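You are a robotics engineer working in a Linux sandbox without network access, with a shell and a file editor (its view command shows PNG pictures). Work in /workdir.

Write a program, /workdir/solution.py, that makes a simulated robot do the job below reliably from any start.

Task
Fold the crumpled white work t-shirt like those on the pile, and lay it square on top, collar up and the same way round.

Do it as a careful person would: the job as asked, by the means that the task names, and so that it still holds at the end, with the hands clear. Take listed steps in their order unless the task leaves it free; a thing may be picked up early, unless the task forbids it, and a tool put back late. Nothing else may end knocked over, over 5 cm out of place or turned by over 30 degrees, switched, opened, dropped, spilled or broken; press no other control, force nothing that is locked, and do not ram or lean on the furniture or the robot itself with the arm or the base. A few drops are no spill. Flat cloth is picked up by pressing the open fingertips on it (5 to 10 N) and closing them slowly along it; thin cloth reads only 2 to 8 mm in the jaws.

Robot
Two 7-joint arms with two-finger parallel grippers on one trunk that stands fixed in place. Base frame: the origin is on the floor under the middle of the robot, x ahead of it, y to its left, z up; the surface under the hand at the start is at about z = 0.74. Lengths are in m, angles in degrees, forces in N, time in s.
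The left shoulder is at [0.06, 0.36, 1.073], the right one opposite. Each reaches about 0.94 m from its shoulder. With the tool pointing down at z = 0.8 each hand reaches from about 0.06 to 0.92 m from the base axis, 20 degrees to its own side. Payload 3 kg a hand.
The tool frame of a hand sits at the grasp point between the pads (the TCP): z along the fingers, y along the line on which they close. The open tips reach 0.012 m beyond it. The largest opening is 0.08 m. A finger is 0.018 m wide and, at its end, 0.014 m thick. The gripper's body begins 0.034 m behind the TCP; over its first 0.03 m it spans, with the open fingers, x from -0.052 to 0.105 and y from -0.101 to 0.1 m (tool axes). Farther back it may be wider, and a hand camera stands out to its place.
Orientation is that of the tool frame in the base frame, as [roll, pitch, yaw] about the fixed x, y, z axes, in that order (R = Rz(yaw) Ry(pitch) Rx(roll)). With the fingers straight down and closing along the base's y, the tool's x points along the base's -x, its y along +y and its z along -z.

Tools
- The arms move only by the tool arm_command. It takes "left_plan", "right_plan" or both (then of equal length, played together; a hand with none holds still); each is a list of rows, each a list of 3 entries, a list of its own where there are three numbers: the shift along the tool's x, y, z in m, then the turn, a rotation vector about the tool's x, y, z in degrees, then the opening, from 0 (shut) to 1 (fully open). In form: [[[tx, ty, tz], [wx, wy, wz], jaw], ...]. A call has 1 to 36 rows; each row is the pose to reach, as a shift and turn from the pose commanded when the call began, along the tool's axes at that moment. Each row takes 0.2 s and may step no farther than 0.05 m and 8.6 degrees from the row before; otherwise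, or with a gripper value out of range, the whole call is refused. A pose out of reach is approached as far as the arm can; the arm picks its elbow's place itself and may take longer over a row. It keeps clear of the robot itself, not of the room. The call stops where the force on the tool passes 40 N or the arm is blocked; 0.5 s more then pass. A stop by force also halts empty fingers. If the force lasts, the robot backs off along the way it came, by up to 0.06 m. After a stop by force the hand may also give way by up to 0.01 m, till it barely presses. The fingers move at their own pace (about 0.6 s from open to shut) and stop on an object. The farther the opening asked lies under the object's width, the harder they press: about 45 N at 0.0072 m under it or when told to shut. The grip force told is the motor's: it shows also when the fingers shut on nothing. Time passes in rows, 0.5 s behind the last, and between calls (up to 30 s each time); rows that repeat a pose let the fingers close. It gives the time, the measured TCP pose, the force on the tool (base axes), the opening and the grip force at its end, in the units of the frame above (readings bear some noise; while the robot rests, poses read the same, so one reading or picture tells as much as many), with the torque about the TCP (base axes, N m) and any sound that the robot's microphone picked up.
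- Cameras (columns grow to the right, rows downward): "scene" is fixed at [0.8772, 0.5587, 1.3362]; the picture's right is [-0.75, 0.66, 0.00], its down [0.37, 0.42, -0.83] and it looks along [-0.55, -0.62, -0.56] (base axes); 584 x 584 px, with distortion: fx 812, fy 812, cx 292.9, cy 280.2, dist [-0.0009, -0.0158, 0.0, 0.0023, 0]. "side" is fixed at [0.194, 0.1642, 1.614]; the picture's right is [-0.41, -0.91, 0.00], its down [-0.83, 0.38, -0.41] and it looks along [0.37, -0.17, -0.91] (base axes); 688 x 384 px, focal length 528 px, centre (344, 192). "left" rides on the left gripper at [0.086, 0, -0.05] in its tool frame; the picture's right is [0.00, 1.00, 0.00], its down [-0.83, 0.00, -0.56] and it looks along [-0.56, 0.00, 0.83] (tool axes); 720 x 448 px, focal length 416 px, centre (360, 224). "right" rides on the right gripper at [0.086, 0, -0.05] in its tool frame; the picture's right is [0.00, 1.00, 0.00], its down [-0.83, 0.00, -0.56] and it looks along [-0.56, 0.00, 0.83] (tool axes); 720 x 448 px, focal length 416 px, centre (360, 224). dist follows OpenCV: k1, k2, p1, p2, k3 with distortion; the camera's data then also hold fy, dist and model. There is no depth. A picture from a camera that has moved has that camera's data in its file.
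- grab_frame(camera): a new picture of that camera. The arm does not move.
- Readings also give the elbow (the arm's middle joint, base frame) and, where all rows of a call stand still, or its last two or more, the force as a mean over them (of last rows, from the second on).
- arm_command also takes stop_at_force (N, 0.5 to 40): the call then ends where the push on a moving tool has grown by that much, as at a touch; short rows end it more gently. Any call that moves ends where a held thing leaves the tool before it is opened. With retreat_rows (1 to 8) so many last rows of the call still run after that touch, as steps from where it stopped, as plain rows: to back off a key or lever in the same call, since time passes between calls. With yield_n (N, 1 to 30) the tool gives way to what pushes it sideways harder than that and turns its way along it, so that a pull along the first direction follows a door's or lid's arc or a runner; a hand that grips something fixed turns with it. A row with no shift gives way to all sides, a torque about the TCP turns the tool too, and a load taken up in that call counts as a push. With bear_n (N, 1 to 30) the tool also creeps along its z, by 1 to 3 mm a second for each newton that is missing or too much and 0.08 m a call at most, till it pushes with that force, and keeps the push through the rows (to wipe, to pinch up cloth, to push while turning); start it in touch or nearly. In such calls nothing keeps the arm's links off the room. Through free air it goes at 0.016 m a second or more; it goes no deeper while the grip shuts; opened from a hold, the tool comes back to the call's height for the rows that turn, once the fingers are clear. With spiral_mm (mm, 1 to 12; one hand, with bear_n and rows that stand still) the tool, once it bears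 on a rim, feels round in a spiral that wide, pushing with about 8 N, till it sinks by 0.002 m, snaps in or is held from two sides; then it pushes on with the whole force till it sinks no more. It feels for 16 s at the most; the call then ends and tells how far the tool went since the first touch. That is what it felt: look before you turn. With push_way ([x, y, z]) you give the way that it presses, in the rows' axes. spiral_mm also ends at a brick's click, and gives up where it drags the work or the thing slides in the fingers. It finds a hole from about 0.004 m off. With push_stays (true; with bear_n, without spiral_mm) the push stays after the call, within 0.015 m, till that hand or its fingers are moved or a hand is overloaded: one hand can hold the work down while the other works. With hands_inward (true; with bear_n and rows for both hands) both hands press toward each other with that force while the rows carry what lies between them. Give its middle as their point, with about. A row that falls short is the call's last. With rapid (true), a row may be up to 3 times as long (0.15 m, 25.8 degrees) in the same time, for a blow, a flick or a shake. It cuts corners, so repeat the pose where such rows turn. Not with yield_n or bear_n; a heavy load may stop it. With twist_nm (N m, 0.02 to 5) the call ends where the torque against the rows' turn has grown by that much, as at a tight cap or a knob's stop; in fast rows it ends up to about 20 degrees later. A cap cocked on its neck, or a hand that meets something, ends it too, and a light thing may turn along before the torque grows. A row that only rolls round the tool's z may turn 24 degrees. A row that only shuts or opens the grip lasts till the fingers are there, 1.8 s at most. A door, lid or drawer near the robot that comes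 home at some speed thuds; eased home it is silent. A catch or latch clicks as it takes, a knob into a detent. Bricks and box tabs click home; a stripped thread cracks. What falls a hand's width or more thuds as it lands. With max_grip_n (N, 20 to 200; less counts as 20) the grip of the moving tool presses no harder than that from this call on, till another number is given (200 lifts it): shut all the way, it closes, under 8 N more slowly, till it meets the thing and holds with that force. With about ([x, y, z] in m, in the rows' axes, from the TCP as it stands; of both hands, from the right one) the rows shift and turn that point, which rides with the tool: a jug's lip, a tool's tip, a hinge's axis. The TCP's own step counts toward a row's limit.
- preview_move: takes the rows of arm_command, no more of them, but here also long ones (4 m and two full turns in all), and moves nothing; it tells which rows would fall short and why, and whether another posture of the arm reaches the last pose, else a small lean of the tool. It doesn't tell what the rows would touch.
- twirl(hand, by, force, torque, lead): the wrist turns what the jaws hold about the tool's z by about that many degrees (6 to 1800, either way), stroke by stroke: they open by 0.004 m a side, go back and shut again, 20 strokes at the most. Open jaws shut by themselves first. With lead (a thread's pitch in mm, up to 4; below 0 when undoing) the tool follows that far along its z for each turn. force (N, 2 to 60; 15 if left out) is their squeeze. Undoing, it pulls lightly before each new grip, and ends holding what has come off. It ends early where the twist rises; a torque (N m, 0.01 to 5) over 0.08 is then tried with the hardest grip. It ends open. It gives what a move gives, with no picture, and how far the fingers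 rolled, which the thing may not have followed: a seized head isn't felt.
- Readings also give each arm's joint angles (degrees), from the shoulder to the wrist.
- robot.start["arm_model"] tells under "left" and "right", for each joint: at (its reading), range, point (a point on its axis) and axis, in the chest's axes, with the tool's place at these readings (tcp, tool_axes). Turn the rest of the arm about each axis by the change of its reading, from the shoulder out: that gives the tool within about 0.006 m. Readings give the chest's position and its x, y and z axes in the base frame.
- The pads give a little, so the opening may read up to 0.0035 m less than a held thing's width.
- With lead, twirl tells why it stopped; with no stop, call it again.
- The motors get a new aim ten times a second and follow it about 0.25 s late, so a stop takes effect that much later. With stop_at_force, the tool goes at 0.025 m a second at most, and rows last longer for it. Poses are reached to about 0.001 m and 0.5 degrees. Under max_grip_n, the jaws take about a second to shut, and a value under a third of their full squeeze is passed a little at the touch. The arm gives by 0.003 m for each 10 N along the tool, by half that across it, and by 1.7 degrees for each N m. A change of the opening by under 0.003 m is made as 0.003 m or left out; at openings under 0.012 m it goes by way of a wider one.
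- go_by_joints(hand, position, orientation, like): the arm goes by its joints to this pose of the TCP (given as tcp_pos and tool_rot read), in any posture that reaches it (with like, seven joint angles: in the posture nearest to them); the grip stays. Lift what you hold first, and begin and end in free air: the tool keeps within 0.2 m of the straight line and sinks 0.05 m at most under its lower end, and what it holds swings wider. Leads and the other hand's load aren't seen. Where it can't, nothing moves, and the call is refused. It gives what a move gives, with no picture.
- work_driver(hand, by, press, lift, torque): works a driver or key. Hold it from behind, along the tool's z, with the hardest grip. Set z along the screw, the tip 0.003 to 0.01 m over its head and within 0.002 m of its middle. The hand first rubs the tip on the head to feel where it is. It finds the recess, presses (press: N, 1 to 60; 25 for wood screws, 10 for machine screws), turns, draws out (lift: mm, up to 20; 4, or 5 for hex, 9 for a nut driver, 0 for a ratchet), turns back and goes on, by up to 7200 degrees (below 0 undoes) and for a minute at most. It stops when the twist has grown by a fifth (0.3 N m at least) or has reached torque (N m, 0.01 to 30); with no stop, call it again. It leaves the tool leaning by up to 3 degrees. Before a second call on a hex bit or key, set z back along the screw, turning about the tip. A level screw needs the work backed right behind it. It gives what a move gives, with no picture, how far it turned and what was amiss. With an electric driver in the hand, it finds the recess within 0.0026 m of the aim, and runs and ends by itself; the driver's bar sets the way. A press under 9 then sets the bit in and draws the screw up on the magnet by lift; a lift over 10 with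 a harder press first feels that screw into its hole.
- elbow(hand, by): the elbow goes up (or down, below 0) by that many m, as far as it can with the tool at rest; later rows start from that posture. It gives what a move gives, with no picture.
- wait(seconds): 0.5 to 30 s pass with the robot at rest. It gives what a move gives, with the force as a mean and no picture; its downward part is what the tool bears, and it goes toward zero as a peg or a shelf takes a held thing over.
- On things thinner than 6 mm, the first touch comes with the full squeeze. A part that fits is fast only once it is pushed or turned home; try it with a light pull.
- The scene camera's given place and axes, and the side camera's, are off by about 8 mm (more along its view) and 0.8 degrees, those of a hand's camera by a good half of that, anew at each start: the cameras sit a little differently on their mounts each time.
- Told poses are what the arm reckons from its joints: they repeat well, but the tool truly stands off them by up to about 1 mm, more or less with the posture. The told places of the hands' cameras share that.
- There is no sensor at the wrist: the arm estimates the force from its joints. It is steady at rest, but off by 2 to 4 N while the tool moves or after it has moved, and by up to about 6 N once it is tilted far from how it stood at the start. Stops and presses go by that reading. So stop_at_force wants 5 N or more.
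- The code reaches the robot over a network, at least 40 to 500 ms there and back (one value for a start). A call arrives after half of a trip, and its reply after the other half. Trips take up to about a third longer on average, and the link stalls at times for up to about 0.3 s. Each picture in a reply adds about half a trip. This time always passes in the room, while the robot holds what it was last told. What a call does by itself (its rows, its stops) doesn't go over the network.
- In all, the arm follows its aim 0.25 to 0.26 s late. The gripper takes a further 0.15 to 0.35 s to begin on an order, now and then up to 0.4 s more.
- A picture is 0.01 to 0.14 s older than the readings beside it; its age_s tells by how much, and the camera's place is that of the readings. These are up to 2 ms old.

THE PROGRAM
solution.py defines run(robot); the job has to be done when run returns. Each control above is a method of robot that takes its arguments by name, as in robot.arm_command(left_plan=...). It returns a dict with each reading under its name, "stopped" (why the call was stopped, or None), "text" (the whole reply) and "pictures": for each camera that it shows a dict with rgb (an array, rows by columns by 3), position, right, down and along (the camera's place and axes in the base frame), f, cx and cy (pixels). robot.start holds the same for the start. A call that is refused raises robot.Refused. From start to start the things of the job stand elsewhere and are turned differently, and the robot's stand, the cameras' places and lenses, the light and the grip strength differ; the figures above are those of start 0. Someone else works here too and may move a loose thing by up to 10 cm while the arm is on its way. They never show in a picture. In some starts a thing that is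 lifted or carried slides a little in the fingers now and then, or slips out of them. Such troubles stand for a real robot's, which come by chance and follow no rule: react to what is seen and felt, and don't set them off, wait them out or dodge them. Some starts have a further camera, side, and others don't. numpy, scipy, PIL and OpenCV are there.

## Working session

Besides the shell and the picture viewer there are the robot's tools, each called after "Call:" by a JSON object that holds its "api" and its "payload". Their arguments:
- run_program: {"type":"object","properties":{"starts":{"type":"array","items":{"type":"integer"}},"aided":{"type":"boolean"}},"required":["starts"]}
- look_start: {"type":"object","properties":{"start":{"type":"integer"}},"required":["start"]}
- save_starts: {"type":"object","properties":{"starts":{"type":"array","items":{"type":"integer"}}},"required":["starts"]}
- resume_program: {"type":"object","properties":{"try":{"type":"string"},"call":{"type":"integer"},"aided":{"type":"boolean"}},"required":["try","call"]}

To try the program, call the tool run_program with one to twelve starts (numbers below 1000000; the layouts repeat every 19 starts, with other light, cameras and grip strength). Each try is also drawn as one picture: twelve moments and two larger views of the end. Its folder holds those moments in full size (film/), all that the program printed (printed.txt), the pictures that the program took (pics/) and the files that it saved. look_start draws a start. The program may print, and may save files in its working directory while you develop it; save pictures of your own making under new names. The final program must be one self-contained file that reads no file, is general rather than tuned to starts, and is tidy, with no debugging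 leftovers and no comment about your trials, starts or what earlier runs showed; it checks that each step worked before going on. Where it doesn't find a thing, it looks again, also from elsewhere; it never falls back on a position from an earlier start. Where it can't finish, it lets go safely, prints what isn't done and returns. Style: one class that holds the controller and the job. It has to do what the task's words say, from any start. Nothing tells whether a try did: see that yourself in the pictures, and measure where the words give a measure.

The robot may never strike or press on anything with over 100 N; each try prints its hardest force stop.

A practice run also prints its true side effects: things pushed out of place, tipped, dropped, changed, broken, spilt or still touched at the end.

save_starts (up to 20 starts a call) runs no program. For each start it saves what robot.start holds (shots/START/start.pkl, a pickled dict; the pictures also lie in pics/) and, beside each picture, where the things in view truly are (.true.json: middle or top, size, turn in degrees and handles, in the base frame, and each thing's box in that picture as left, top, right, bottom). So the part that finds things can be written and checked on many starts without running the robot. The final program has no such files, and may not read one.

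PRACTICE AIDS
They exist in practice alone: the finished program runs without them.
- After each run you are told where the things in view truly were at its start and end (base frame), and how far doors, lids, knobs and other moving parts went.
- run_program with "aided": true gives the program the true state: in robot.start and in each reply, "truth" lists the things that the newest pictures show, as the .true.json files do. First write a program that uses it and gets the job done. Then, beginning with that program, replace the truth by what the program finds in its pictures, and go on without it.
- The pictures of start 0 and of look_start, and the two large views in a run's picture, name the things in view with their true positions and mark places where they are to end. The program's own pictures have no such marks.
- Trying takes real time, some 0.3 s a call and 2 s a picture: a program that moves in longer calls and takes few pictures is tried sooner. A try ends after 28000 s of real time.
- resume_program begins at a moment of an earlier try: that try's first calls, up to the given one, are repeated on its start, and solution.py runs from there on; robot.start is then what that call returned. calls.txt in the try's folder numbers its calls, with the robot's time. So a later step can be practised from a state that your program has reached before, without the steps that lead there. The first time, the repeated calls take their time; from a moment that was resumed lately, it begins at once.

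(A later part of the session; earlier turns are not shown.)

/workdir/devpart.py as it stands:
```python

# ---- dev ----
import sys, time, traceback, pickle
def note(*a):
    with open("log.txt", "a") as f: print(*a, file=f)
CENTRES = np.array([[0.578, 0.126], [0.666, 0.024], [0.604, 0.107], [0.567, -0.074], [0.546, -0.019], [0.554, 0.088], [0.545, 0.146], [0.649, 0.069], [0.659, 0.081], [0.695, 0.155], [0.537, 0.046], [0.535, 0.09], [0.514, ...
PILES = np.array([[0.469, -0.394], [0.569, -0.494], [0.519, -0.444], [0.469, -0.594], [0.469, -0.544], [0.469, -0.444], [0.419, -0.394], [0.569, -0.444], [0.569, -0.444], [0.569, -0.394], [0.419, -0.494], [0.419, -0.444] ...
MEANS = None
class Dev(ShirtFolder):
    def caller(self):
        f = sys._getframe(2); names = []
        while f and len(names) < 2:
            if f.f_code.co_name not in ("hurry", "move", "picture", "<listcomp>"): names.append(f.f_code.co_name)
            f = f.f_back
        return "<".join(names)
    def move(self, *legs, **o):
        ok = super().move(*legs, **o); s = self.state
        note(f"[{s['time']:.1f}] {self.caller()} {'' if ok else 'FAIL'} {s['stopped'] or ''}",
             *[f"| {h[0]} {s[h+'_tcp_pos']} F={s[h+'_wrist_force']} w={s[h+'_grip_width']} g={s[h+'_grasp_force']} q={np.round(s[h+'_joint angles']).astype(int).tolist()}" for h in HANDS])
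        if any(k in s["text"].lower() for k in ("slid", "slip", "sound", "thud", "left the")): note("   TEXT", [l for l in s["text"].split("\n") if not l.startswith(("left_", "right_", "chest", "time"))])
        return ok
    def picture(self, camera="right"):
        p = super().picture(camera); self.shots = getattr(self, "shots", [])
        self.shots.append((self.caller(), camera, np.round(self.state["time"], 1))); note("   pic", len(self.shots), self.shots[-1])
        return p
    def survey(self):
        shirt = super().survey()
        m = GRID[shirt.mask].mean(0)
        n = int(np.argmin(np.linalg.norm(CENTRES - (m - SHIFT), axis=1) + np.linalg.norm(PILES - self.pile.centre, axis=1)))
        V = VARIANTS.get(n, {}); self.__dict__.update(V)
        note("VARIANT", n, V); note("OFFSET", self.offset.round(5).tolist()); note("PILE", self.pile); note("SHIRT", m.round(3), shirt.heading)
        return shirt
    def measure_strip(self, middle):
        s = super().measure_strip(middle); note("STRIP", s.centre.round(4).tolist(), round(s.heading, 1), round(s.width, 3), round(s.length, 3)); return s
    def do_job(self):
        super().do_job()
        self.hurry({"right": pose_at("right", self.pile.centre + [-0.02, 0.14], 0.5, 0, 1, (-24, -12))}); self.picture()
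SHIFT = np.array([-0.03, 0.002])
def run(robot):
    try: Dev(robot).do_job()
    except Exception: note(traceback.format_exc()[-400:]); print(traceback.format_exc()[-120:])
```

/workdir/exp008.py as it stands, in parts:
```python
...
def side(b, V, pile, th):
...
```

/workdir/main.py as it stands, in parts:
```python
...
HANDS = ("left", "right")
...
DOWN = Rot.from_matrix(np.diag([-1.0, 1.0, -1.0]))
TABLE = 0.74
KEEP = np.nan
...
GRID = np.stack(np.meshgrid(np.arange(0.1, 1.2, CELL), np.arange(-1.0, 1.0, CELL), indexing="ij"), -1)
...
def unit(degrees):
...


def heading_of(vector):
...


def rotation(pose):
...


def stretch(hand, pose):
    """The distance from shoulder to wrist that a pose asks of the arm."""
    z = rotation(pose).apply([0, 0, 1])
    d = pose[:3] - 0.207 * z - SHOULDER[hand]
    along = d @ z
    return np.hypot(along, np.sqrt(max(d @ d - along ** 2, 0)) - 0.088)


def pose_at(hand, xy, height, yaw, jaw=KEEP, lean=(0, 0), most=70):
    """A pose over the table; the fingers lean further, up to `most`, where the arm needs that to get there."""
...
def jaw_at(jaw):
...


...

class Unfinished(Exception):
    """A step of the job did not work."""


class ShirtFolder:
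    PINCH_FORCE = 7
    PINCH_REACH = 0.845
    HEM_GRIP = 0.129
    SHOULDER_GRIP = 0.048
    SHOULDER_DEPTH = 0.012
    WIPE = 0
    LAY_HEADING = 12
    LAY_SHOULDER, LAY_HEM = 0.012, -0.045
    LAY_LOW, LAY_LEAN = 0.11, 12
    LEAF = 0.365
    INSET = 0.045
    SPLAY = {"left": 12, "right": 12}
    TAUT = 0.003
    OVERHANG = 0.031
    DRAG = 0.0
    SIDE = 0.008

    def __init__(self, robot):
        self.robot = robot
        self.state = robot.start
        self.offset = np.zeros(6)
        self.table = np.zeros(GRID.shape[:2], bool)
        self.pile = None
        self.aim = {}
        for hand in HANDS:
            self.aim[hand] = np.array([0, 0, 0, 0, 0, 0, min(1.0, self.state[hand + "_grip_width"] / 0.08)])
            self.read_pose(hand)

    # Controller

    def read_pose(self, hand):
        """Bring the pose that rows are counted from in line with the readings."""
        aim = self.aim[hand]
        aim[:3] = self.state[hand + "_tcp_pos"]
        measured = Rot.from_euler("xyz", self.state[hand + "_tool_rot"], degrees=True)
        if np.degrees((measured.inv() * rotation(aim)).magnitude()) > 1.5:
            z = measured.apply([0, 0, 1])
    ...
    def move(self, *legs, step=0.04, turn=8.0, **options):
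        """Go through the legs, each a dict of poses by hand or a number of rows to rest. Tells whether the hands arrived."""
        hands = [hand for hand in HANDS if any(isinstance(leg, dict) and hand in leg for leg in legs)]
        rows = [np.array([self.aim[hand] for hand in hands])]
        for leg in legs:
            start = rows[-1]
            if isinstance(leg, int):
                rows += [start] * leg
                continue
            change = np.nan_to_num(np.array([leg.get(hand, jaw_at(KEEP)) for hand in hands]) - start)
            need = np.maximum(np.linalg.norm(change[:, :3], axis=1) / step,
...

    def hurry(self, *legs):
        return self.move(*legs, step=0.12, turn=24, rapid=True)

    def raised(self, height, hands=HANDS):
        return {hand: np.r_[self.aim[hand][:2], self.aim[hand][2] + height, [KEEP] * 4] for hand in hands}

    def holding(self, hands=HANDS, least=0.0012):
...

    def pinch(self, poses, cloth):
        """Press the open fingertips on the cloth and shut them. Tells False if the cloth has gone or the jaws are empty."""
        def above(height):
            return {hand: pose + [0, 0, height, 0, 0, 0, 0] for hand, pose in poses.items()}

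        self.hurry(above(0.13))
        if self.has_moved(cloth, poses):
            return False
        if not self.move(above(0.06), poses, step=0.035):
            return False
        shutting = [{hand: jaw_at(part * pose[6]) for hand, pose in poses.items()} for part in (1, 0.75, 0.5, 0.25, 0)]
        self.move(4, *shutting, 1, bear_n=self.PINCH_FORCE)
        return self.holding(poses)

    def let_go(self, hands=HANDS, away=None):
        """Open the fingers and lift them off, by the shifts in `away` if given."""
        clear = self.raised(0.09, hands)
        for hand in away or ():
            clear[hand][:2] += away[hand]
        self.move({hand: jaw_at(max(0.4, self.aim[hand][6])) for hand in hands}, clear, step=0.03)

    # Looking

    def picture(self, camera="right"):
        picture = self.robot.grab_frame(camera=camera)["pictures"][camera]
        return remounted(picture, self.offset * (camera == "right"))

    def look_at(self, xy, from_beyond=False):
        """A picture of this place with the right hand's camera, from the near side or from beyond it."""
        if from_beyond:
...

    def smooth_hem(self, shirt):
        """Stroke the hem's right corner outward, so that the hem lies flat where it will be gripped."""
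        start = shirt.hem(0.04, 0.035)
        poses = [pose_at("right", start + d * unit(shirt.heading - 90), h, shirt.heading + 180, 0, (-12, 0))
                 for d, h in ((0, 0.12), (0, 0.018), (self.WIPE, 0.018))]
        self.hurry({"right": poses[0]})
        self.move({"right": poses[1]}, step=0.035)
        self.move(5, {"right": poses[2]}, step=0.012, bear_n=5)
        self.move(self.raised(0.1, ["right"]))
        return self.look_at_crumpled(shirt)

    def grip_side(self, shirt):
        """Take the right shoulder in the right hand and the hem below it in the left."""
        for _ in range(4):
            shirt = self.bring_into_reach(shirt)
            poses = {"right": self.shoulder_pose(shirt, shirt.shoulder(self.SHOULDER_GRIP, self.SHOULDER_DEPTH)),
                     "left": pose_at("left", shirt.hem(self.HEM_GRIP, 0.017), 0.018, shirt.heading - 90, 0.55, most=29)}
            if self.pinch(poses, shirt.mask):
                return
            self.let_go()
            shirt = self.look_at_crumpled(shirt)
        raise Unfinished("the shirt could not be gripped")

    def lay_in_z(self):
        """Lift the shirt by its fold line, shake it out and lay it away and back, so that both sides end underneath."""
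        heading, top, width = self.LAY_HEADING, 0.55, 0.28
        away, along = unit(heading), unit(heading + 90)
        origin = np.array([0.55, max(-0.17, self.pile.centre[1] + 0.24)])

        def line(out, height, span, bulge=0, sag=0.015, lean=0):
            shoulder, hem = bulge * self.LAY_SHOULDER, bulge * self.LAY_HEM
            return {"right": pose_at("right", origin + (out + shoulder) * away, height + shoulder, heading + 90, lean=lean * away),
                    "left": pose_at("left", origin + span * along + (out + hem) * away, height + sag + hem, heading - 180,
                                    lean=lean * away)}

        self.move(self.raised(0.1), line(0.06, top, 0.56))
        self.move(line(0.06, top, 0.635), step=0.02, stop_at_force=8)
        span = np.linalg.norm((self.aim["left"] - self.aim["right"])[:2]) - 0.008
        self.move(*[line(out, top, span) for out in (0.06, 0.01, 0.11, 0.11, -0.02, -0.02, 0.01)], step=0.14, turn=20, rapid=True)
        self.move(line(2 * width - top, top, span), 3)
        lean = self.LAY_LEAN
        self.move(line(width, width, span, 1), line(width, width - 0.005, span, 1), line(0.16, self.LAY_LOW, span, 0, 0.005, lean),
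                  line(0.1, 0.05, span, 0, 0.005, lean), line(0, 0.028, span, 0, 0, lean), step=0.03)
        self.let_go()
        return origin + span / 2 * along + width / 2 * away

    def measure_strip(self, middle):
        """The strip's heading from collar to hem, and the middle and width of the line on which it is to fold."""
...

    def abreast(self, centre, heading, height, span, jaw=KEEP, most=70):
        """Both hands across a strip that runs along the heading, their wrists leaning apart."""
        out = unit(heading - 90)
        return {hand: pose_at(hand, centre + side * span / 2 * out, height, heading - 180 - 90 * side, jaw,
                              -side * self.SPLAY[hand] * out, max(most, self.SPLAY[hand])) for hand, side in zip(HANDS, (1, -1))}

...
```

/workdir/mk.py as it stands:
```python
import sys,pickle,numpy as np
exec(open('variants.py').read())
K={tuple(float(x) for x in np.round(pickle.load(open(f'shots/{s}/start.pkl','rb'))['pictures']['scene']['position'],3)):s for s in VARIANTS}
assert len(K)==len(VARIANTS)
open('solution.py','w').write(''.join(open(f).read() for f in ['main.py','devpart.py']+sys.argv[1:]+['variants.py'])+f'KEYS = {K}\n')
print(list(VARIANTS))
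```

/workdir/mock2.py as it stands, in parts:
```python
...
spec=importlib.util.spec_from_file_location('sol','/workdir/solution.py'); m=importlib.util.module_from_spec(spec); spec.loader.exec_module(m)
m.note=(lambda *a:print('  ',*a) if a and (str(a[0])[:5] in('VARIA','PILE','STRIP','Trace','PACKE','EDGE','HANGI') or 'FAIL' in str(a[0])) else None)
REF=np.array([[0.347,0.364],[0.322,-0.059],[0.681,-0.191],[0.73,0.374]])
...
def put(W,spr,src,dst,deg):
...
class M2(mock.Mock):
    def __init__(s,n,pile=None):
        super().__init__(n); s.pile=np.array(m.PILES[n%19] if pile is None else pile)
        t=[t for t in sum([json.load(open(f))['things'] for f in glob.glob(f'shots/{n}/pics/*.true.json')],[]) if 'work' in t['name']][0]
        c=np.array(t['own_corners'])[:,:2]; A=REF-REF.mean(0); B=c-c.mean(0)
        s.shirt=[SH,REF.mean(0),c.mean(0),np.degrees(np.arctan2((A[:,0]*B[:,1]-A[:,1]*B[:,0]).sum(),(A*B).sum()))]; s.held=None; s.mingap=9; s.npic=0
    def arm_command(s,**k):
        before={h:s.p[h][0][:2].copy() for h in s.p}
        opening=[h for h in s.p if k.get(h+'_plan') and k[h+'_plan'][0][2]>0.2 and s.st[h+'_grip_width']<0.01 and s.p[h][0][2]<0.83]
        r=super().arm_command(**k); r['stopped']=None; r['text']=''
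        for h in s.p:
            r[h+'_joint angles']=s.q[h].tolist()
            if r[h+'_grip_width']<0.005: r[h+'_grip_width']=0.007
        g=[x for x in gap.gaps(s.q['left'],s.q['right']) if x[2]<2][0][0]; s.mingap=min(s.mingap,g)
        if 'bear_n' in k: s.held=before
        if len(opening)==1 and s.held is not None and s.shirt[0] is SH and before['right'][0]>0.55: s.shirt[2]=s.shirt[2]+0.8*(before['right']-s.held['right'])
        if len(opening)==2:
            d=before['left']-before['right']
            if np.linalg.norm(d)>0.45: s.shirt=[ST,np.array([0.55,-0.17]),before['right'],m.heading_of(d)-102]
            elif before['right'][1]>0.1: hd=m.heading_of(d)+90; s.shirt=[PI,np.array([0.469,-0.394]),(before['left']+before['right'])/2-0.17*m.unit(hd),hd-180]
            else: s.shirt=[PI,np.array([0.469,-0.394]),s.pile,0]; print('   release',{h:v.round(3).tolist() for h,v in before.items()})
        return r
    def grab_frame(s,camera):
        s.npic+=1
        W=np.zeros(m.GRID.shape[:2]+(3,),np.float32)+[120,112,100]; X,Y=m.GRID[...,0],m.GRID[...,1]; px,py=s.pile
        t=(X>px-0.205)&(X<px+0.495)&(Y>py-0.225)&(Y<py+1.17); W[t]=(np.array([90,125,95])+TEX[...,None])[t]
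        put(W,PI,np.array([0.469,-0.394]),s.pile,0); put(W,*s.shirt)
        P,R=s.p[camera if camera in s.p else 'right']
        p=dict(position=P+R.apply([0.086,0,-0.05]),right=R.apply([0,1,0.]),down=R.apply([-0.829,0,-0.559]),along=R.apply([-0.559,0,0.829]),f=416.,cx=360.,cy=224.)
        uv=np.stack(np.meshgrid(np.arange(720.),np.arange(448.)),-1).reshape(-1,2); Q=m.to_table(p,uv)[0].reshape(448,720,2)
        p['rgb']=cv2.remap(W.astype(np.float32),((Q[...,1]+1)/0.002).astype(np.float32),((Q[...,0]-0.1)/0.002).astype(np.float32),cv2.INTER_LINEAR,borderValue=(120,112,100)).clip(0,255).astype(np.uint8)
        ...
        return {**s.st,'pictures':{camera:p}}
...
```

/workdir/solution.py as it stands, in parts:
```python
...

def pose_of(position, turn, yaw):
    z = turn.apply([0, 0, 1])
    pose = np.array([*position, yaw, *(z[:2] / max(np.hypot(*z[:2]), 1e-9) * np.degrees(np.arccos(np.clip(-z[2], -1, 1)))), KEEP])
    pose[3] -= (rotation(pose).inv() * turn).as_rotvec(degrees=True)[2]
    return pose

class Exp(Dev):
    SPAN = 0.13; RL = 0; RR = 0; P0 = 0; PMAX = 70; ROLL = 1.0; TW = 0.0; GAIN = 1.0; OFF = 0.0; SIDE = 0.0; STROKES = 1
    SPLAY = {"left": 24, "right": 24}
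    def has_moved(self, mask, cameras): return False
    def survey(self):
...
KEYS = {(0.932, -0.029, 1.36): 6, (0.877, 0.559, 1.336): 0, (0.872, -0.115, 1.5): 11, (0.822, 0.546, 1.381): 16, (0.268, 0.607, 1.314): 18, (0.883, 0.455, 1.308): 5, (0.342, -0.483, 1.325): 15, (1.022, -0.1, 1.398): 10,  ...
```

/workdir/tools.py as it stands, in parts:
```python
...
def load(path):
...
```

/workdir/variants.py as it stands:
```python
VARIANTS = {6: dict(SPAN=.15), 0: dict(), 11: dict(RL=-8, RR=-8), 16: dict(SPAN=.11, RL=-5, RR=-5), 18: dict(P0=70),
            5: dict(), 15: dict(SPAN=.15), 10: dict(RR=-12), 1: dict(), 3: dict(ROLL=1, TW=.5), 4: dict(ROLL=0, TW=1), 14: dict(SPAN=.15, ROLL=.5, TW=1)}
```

View /workdir/v/o.jpg

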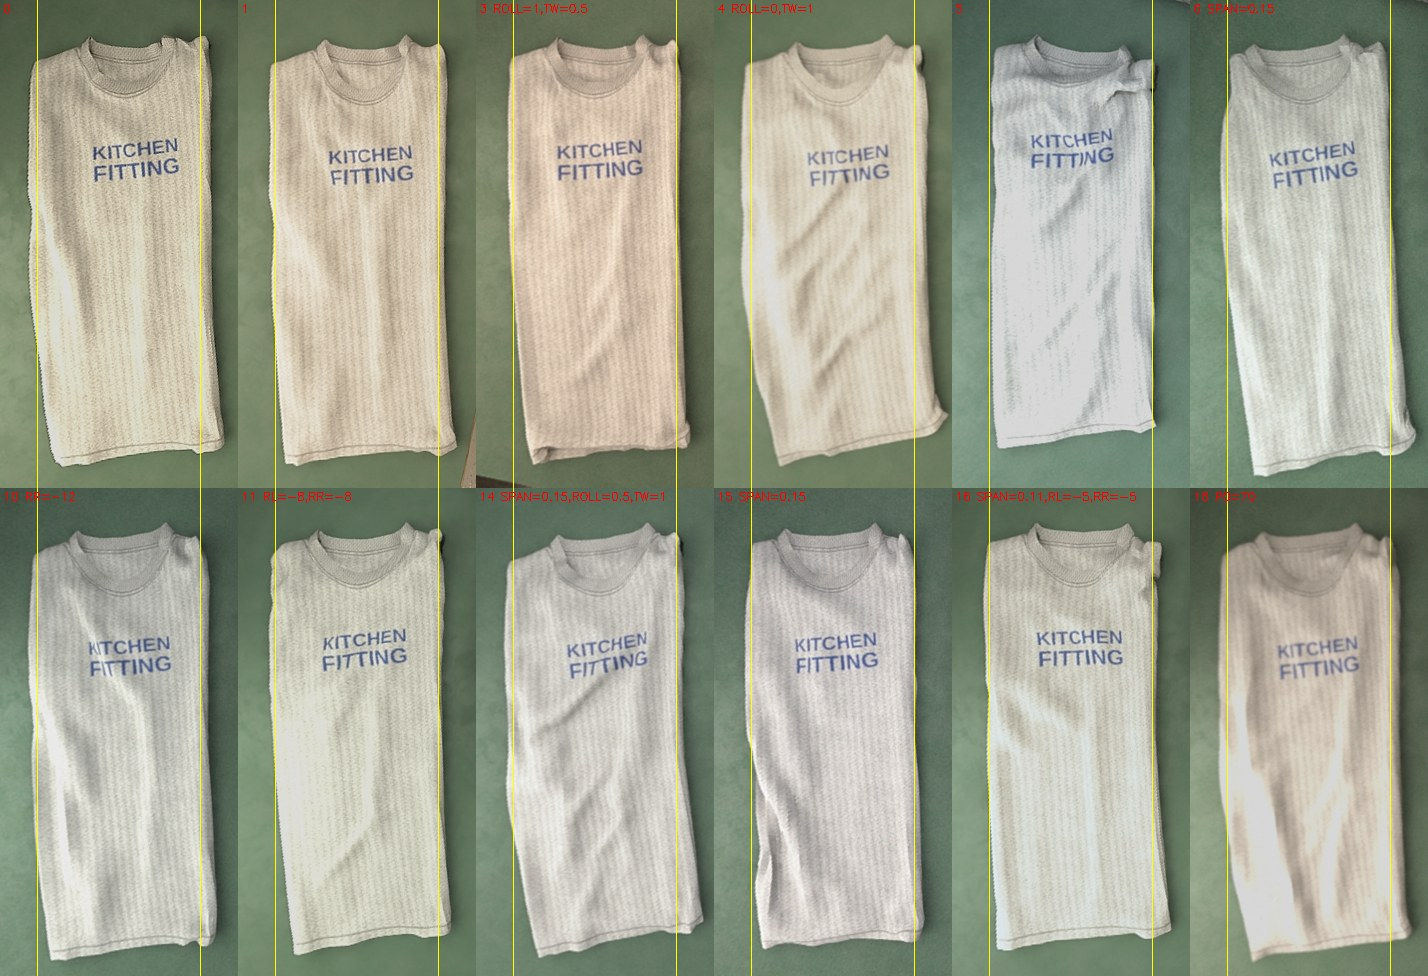

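```bash
cd /workdir; cp main.py dev/main_017.py; python - <<'EOF'
s=open('main.py').read()
head,tail=s.split('class Unfinished(Exception):')
head=head.replace('''def stretch(hand, pose):''','''def pose_of(position, turn, yaw):
    """The pose with this position and rotation whose yaw is nearest to the given one."""
    z = turn.apply([0, 0, 1])
    lean = z[:2] / max(np.hypot(*z[:2]), 1e-9) * np.degrees(np.arccos(np.clip(-z[2], -1, 1)))
    pose = np.array([*position, yaw, *lean, KEEP])
    pose[3] -= (rotation(pose).inv() * turn).as_rotvec(degrees=True)[2]
    return pose


def stretch(hand, pose):''')
tail='''
    """A step of the job did not work."""


class ShirtFolder:
    PINCH_FORCE = 7
    PINCH_REACH = 0.845
    HEM_GRIP = 0.129
    SHOULDER_GRIP = 0.048
    SHOULDER_DEPTH = 0.012
    STRIP_HEADING = 12
    STRIP_WIDTH = 0.262
    LEAF = 0.365
    SPAN = 0.125
    SPLAY_AT_PINCH = 24
    SPLAY_IN_AIR = 14
    MOST_PITCH = 65
    DRAG = 0.0

    def __init__(self, robot):
        self.robot = robot
        self.state = robot.start
        self.offset = np.zeros(6)
        self.table = np.zeros(GRID.shape[:2], bool)
        self.pile = None
        self.slid = 0.0
        self.aim = {}
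        for hand in HANDS:
            self.aim[hand] = np.array([0, 0, 0, 0, 0, 0, min(1.0, self.state[hand + "_grip_width"] / 0.08)])
            self.read_pose(hand)

    # Controller

    def read_pose(self, hand):
        """Bring the pose that rows are counted from in line with the readings."""
        aim = self.aim[hand]
        aim[:3] = self.state[hand + "_tcp_pos"]
        measured = Rot.from_euler("xyz", self.state[hand + "_tool_rot"], degrees=True)
        if np.degrees((measured.inv() * rotation(aim)).magnitude()) > 1.5:
            aim[3:6] = pose_of(aim[:3], measured, aim[3])[3:6]

    def attempt(self, *legs, step=0.04, turn=8.0, **options):
        """Go through the legs, each a dict of poses by hand or a number of rows to rest. Tells whether the hands arrived."""
'''+tail[tail.index('        hands = [hand for hand in HANDS if any('):tail.index('    def hurry(self')]+'''    def move(self, *legs, **options):
        if not self.attempt(*legs, **options):
            raise Unfinished(self.state["stopped"] or "an arm fell short of its pose")

    def hurry(self, *legs):
        self.move(*legs, step=0.12, turn=24, rapid=True)

    def carry(self, *legs, **options):
        self.move(*legs, **options)
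        if not self.holding():
            raise Unfinished("the shirt slipped out of the fingers")

'''+tail[tail.index('    def raised(self'):tail.index('        self.hurry(above(0.13))')]+'''        self.hurry(above(0.13))
        if self.has_moved(cloth, poses) or not self.attempt(above(0.06), poses, step=0.035):
            return False
        shutting = [{hand: jaw_at(part * pose[6]) for hand, pose in poses.items()} for part in (1, 0.75, 0.5, 0.25, 0)]
        if not self.attempt(4, *shutting, 1, bear_n=self.PINCH_FORCE):
            self.attempt(shutting[-1], 2, bear_n=self.PINCH_FORCE)
        return self.holding(poses)

    def let_go(self, hands=HANDS, away=(0, 0)):
        """Open the fingers and lift them off, up and by the shift `away`."""
        clear = {hand: pose + [*away, 0, 0, 0, 0, 0] for hand, pose in self.raised(0.09, hands).items()}
        self.attempt({hand: jaw_at(max(0.4, self.aim[hand][6])) for hand in hands}, clear, step=0.03)

'''+tail[tail.index('    # Looking'):tail.index('    def smooth_hem')]+tail[tail.index('    def grip_side'):tail.index('    def lay_in_z')]+'''    def lay_in_z(self):
        """Lift the shirt by its fold line, shake it out and lay it away and back, so that both sides end underneath."""
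        heading, top, width = self.STRIP_HEADING, 0.55, self.STRIP_WIDTH
        away, along = unit(heading), unit(heading + 90)
        origin = np.array([0.55, max(-0.17, self.pile.centre[1] + self.shortfall() + 0.24)])

        def line(out, height, span, skew=0, sag=0.015, lean=0):
            shoulder, hem = 0.012 * skew, -0.045 * skew
            return {"right": pose_at("right", origin + (out + shoulder) * away, height + shoulder, heading + 90, lean=lean * away),
                    "left": pose_at("left", origin + span * along + (out + hem) * away, height + sag + hem, heading - 180,
                                    lean=lean * away)}

        self.carry(self.raised(0.1), line(0.06, top, 0.56))
        self.attempt(line(0.06, top, 0.635), step=0.02, stop_at_force=8)
        span = np.linalg.norm((self.aim["left"] - self.aim["right"])[:2]) - 0.008
        self.carry(*[line(out, top, span) for out in (0.06, 0.01, 0.11, 0.11, -0.02, -0.02, 0.01)], step=0.14, turn=20, rapid=True)
        self.carry(line(2 * width - top, top, span), 3)
        self.carry(line(width, width, span, skew=1), line(width, width - 0.005, span, skew=1),
                   line(0.16, 0.11, span, sag=0.005, lean=12), line(0.1, 0.05, span, sag=0.005, lean=12),
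                   line(0, 0.028, span, sag=0, lean=12), step=0.03)
        self.let_go()
        return origin + span / 2 * along + width / 2 * away

'''+tail[tail.index('    def measure_strip'):tail.index('    def abreast')]+'''    def abreast(self, centre, heading, height, span, jaw=KEEP):
        """Both hands across a strip that runs along the heading, their wrists leaning apart."""
        out = unit(heading - 90)
        return {hand: np.array([*(centre + side * span / 2 * out), TABLE + height, heading - 180 - 90 * side,
                                *(-side * self.SPLAY_AT_PINCH * out), jaw]) for hand, side in zip(HANDS, (1, -1))}

    def over_pile(self, hanging, shift=0.0):
        """The hands when this length of the shirt still hangs over the pile, which is thought shifted to its left.

        Turning the fingers in the plane of the cloth would pleat it, so they only pitch, as far as each arm needs.
        """
        frame = Rot.from_euler("z", self.pile.heading, degrees=True)
        free, aloft = min(hanging, 0.34), min(1, hanging / 0.2)
        ahead = 0.031 - self.pile.length / 2 + (1.02 + self.DRAG / 0.34) * free - min(0.03, 0.6 * hanging)
        height = 0.06 + max(hanging, 0.012 + 0.6 * hanging)
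        splay = self.SPLAY_AT_PINCH + (self.SPLAY_IN_AIR - self.SPLAY_AT_PINCH) * aloft

        def pose(side, pitch, neck):
            place = [ahead - 0.015 * np.sin(neck), shift + side * (self.SPAN + 0.003) / 2, height - 0.015 * (1 - np.cos(neck))]
            turn = frame * Rot.from_euler("zxy", [-90 * side, -side * splay, -pitch], degrees=True) * DOWN
            return pose_of(np.r_[self.pile.centre, TABLE] + frame.apply(place), turn, self.pile.heading - 90 * side)

        for pitch in range(self.MOST_PITCH + 1):
            left = pose(1, pitch, aloft * np.radians(pitch))
            if stretch("left", left) < 0.708:
                break
        for less in range(pitch, -30, -2):
            right = pose(-1, less, aloft * np.radians(pitch))
            if stretch("right", right) > 0.27 and right[0] - 0.207 * rotation(right).apply([0, 0, 1])[0] > 0.3:
                break
        return {"left": left, "right": right}

    def shortfall(self):
        """How far to its left the pile has to lie for the left hand to get over its collar end."""
        return next((shift for shift in np.arange(0, 0.3, 0.01) if stretch("left", self.over_pile(0.39, shift)["left"]) < 0.708), 0.3)

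    def slide_pile(self, distance, lean):
        """Push the pile along the table to its left, with the open fingers low against its side."""
        pile, way = self.pile, np.sign(distance)
        push = way * unit(pile.heading + 90)
        touch = pile.centre + 0.01 * unit(pile.heading) - (pile.width / 2 + 0.011) * push

        def fingers(travel, height):
            return {"right": np.array([*(touch + travel * push), TABLE + height, pile.heading - 90 * way, *(lean * push), 1])}

        self.hurry(fingers(-0.03, 0.25), fingers(-0.03, 0.1))
        self.move(fingers(-0.03, 0.022), step=0.025)
        self.slid += distance
        self.move(fingers(0, 0.022), fingers(abs(distance), 0.022), 1, step=0.015)
        self.move(fingers(abs(distance) - 0.03, 0.022), fingers(abs(distance) - 0.04, 0.2))
        pile.centre = pile.centre + abs(distance) * push

    def bring_pile_near(self):
        """See where the pile lies now, and slide it into the left arm's reach if it is not."""
        for _ in range(3):
            self.find_pile([self.look_at(self.pile.centre)])
            shortfall = self.shortfall()
            if not shortfall:
                return
            self.slide_pile(shortfall + 0.015, lean=0)
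        raise Unfinished("the pile is out of the left arm's reach")

    def put_pile_back(self):
        if self.slid:
            self.slide_pile(-self.slid, lean=30)

    def grip_across(self, strip):
        """Pinch all layers of the strip on the line where it is to fold, so far in that the turned-under sides hang shut."""
        for _ in range(4):
            if self.pinch(self.abreast(strip.centre, strip.heading, 0.024, self.SPAN, 1.0), strip.mask):
                return strip
            self.let_go()
            strip = self.measure_strip(strip.centre)
        raise Unfinished("the strip could not be gripped")

    def lay_on_pile(self, strip):
        """Lift the strip so that it folds in two, set its collar on the pile's collar and lay the rest down toward the fold."""
        top, span = 0.45, self.SPAN + 0.003
        self.carry(*[self.abreast(strip.centre, strip.heading, height, span) for height in (0.08, top)], step=0.035)
        turning = [self.abreast(strip.centre + (np.array([0.6, -0.1]) - strip.centre) * part,
                                strip.heading + (self.pile.heading + 180 - strip.heading) * part, top, span)
                   for part in (0.25, 0.5, 0.75, 1)]
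        self.carry(*turning, self.over_pile(0.39), 4, step=0.035)
        self.carry(*[self.over_pile(hanging) for hanging in np.linspace(0.35, 0, 8)], step=0.03)
        self.let_go(away=(0.02, 0))
        self.hurry({"left": pose_at("left", (0.45, -0.05), 0.3, -90), "right": pose_at("right", (0.45, self.pile.centre[1] - 0.05), 0.3, 60)})

    def do_job(self):
        self.grip_side(self.survey())
        strip = self.measure_strip(self.lay_in_z())
        self.bring_pile_near()
        self.lay_on_pile(self.grip_across(strip))
        self.look_at(self.pile.centre)
        if self.slid:
            self.put_pile_back()
            self.look_at(self.pile.centre)


def run(robot):
    ShirtFolder(robot).do_job()
'''
open('main.py','w').write(head+'class Unfinished(Exception):'+tail)
open('devpart.py','w').write('''

# ---- dev ----
import sys, time, traceback, pickle
def note(*a):
    with open("log.txt", "a") as f: print(*a, file=f)
CENTRES = np.array([[0.578, 0.126], [0.666, 0.024], [0.604, 0.107], [0.567, -0.074], [0.546, -0.019], [0.554, 0.088], [0.545, 0.146], [0.649, 0.069], [0.659, 0.081], [0.695, 0.155], [0.537, 0.046], [0.535, 0.09], [0.514, 0.0], [0.577, 0.044], [0.606, 0.049], [0.571, 0.104], [0.532, 0.087], [0.567, 0.066], [0.508, 0.079]])
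PILES = np.array([[0.469, -0.394], [0.569, -0.494], [0.519, -0.444], [0.469, -0.594], [0.469, -0.544], [0.469, -0.444], [0.419, -0.394], [0.569, -0.444], [0.569, -0.444], [0.569, -0.394], [0.419, -0.494], [0.419, -0.444], [0.419, -0.544], [0.469, -0.494], [0.519, -0.494], [0.469, -0.444], [0.419, -0.444], [0.469, -0.494], [0.419, -0.444]])
class Dev(ShirtFolder):
    def caller(self):
        f = sys._getframe(2); names = []
        while f and len(names) < 2:
            if f.f_code.co_name not in ("hurry", "move", "carry", "attempt", "picture", "<listcomp>") and f.f_code.co_name not in names: names.append(f.f_code.co_name)
            f = f.f_back
        return "<".join(names)
    def attempt(self, *legs, **o):
        ok = super().attempt(*legs, **o); s = self.state
        note(f"[{s['time']:.1f}] {self.caller()} {'' if ok or 'stop_at_force' in o else 'FAIL'} {(s['stopped'] or '')[:70]}",
             *[f"| {h[0]} {s[h+'_tcp_pos']} F={s[h+'_wrist_force']} w={s[h+'_grip_width']} g={s[h+'_grasp_force']} q={np.round(s[h+'_joint angles']).astype(int).tolist()}" for h in HANDS])
        if any(k in s["text"].lower() for k in ("slid", "slip", "sound", "thud")): note("   TEXT", [l for l in s["text"].split("\\n") if not l.startswith(("left", "right", "chest", "time"))])
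        return ok
    def picture(self, camera="right"):
        p = super().picture(camera); self.shots = getattr(self, "shots", [])
        self.shots.append((self.caller(), camera, np.round(self.state["time"], 1))); note("   pic", len(self.shots), self.shots[-1])
        if self.pile is not None: note("   AT", self.pile.centre.round(4).tolist(), round(float(self.pile.heading), 1))
        return p
    def has_moved(self, *a):
        m = super().has_moved(*a)
        if m: note("MOVED")
        return m
    def find_pile(self, *a):
        super().find_pile(*a); p = self.pile; note("PILE", p.centre.round(4).tolist(), round(float(p.heading), 1), round(float(p.length), 3), round(float(p.width), 3))
    def survey(self):
        shirt = super().survey()
        m = GRID[shirt.mask].mean(0)
        n = int(np.argmin(np.linalg.norm(CENTRES - (m - [-0.03, 0.002]), axis=1) + np.linalg.norm(PILES - self.pile.centre, axis=1)))
        n = KEYS.get(tuple(np.round(self.robot.start["pictures"]["scene"]["position"], 3)), n)
        V = VARIANTS.get(n, {}); self.__dict__.update(V)
        note("VARIANT", n, V); note("OFFSET", self.offset.round(5).tolist()); note("SHIRT", m.round(3), shirt.heading)
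        return shirt
    def measure_strip(self, middle):
        s = super().measure_strip(middle); note("STRIP", s.centre.round(4).tolist(), round(s.heading, 1), round(s.width, 3), round(s.length, 3)); return s
def run(robot):
    try: Dev(robot).do_job()
    except Exception: note(traceback.format_exc()[-400:]); print(traceback.format_exc()[-120:])
''')
open('mk.py','w').write('''import sys,pickle,os,numpy as np
exec(open('variants.py').read())
K={tuple(float(x) for x in np.round(pickle.load(open(f'shots/{s}/start.pkl','rb'))['pictures']['scene']['position'],3)):s for s in VARIANTS if os.path.exists(f'shots/{s}/start.pkl')}
open('solution.py','w').write(''.join(open(f).read() for f in ['main.py','devpart.py']+sys.argv[1:]+['variants.py'])+f'KEYS = {K}\\n')
print(list(VARIANTS))
''')
open('variants.py','w').write('''A = dict(); B = dict(SPAN=.115, SPLAY_IN_AIR=12); C = dict(SPAN=.115, SPLAY_IN_AIR=16, DRAG=.03)
VARIANTS = {3: A, 9: A, 5: A, 6: A, 1: B, 12: B, 0: B, 2: B, 4: C, 7: C, 11: C, 13: C}
''')
# mock: let the pile be pushed
m=open('mock2.py').read()
if 'pushed' not in m:
    m=m.replace("        if 'bear_n' in k: s.held=before","""        pushed=s.p['right'][0][2]<0.77 and s.st['right_grip_width']>0.07 and abs(s.p['right'][0][0]-s.pile[0])<0.05 and abs(s.p['right'][0][1]-s.pile[1])<0.152+0.2*(np.linalg.norm(before['right']-s.p['right'][0][:2])>0.04 and s.p['right'][0][1]<0)
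        if pushed and abs(before['right'][1]-s.p['right'][0][1])>0.035:
            w=np.sign(s.p['right'][0][1]-before['right'][1]); s.pile[1]=s.p['right'][0][1]+w*0.151; print('   pushed to',s.pile.round(3))
        if 'bear_n' in k: s.held=before""").replace("put(W,PI,np.array([0.469,-0.394]),s.pile,0); put","px,py=s.home; put(W,PI,np.array([0.469,-0.394]),s.pile,0); put").replace("px,py=s.pile\n","px,py=s.home\n").replace("s.mingap=9;","s.mingap=9; s.home=s.pile.copy();").replace("m.heading_of(d)-102","m.heading_of(d)-102")
    m=m.replace("and 'FAIL'","and 'FAIL'").replace("'HANGI')","'HANGI','MOVED','  Fil','Unfin')").replace("or 'FAIL' in str(a[0])","or 'FAIL' in str(a[0]) or 'Error' in str(a[0]) or 'Unfinished' in str(a[0])")
    open('mock2.py','w').write(m)
EOF
python mk.py; python mock2.py 3 9 5 6 1 12 > /tmp/a.txt 2>&1 & python mock2.py 0 2 4 7 11 13 > /tmp/b.txt 2>&1; wait; cat /tmp/a.txt /tmp/b.txt | grep -v -E "VARIANT|PILE|STRIP" | cut -c1-150 | head -70
```

```text
[3, 9, 5, 6, 1, 12, 0, 2, 4, 7, 11, 13]
START 3
   pushed to [ 0.469 -0.384]
   release {'left': [0.318, -0.322], 'right': [0.319, -0.45]}
   pushed to [ 0.469 -0.596]
   time 80 pics 12 gap 0.299
START 9
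   pushed to [ 0.569 -0.303]
   release {'left': [0.418, -0.242], 'right': [0.419, -0.37]}
   pushed to [ 0.569 -0.396]
   time 89 pics 15 gap 0.386
START 5
   pushed to [ 0.469 -0.383]
   release {'left': [0.317, -0.323], 'right': [0.319, -0.45]}
   pushed to [ 0.469 -0.446]
   time 75 pics 12 gap 0.299
START 6
   release {'left': [0.268, -0.333], 'right': [0.27, -0.462]}
   time 57 pics 10 gap 0.250
START 1
   pushed to [ 0.569 -0.294]
   release {'left': [0.418, -0.237], 'right': [0.419, -0.355]}
   pushed to [ 0.569 -0.496]
   time 82 pics 13 gap 0.388
START 12
   pushed to [ 0.419 -0.404]
   release {'left': [0.268, -0.347], 'right': [0.269, -0.465]}
   pushed to [ 0.419 -0.546]
   time 78 pics 12 gap 0.247
START 0
   release {'left': [0.318, -0.337], 'right': [0.319, -0.455]}
   time 56 pics 10 gap 0.296
START 2
   pushed to [ 0.519 -0.343]
   release {'left': [0.368, -0.288], 'right': [0.369, -0.405]}
   pushed to [ 0.519 -0.446]
   time 76 pics 12 gap 0.355
START 4
   pushed to [ 0.469 -0.364]
   release {'left': [0.318, -0.307], 'right': [0.32, -0.425]}
   pushed to [ 0.469 -0.546]
   time 79 pics 12 gap 0.304
START 7
   pushed to [ 0.569 -0.273]
   release {'left': [0.418, -0.217], 'right': [0.419, -0.336]}
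   pushed to [ 0.569 -0.446]
   time 78 pics 12 gap 0.374
START 11
   pushed to [ 0.419 -0.394]
   release {'left': [0.268, -0.338], 'right': [0.269, -0.456]}
   pushed to [ 0.419 -0.446]
   time 75 pics 12 gap 0.249
START 13
   pushed to [ 0.469 -0.363]
   release {'left': [0.318, -0.307], 'right': [0.319, -0.426]}
   pushed to [ 0.469 -0.496]
   time 77 pics 12 gap 0.304
```

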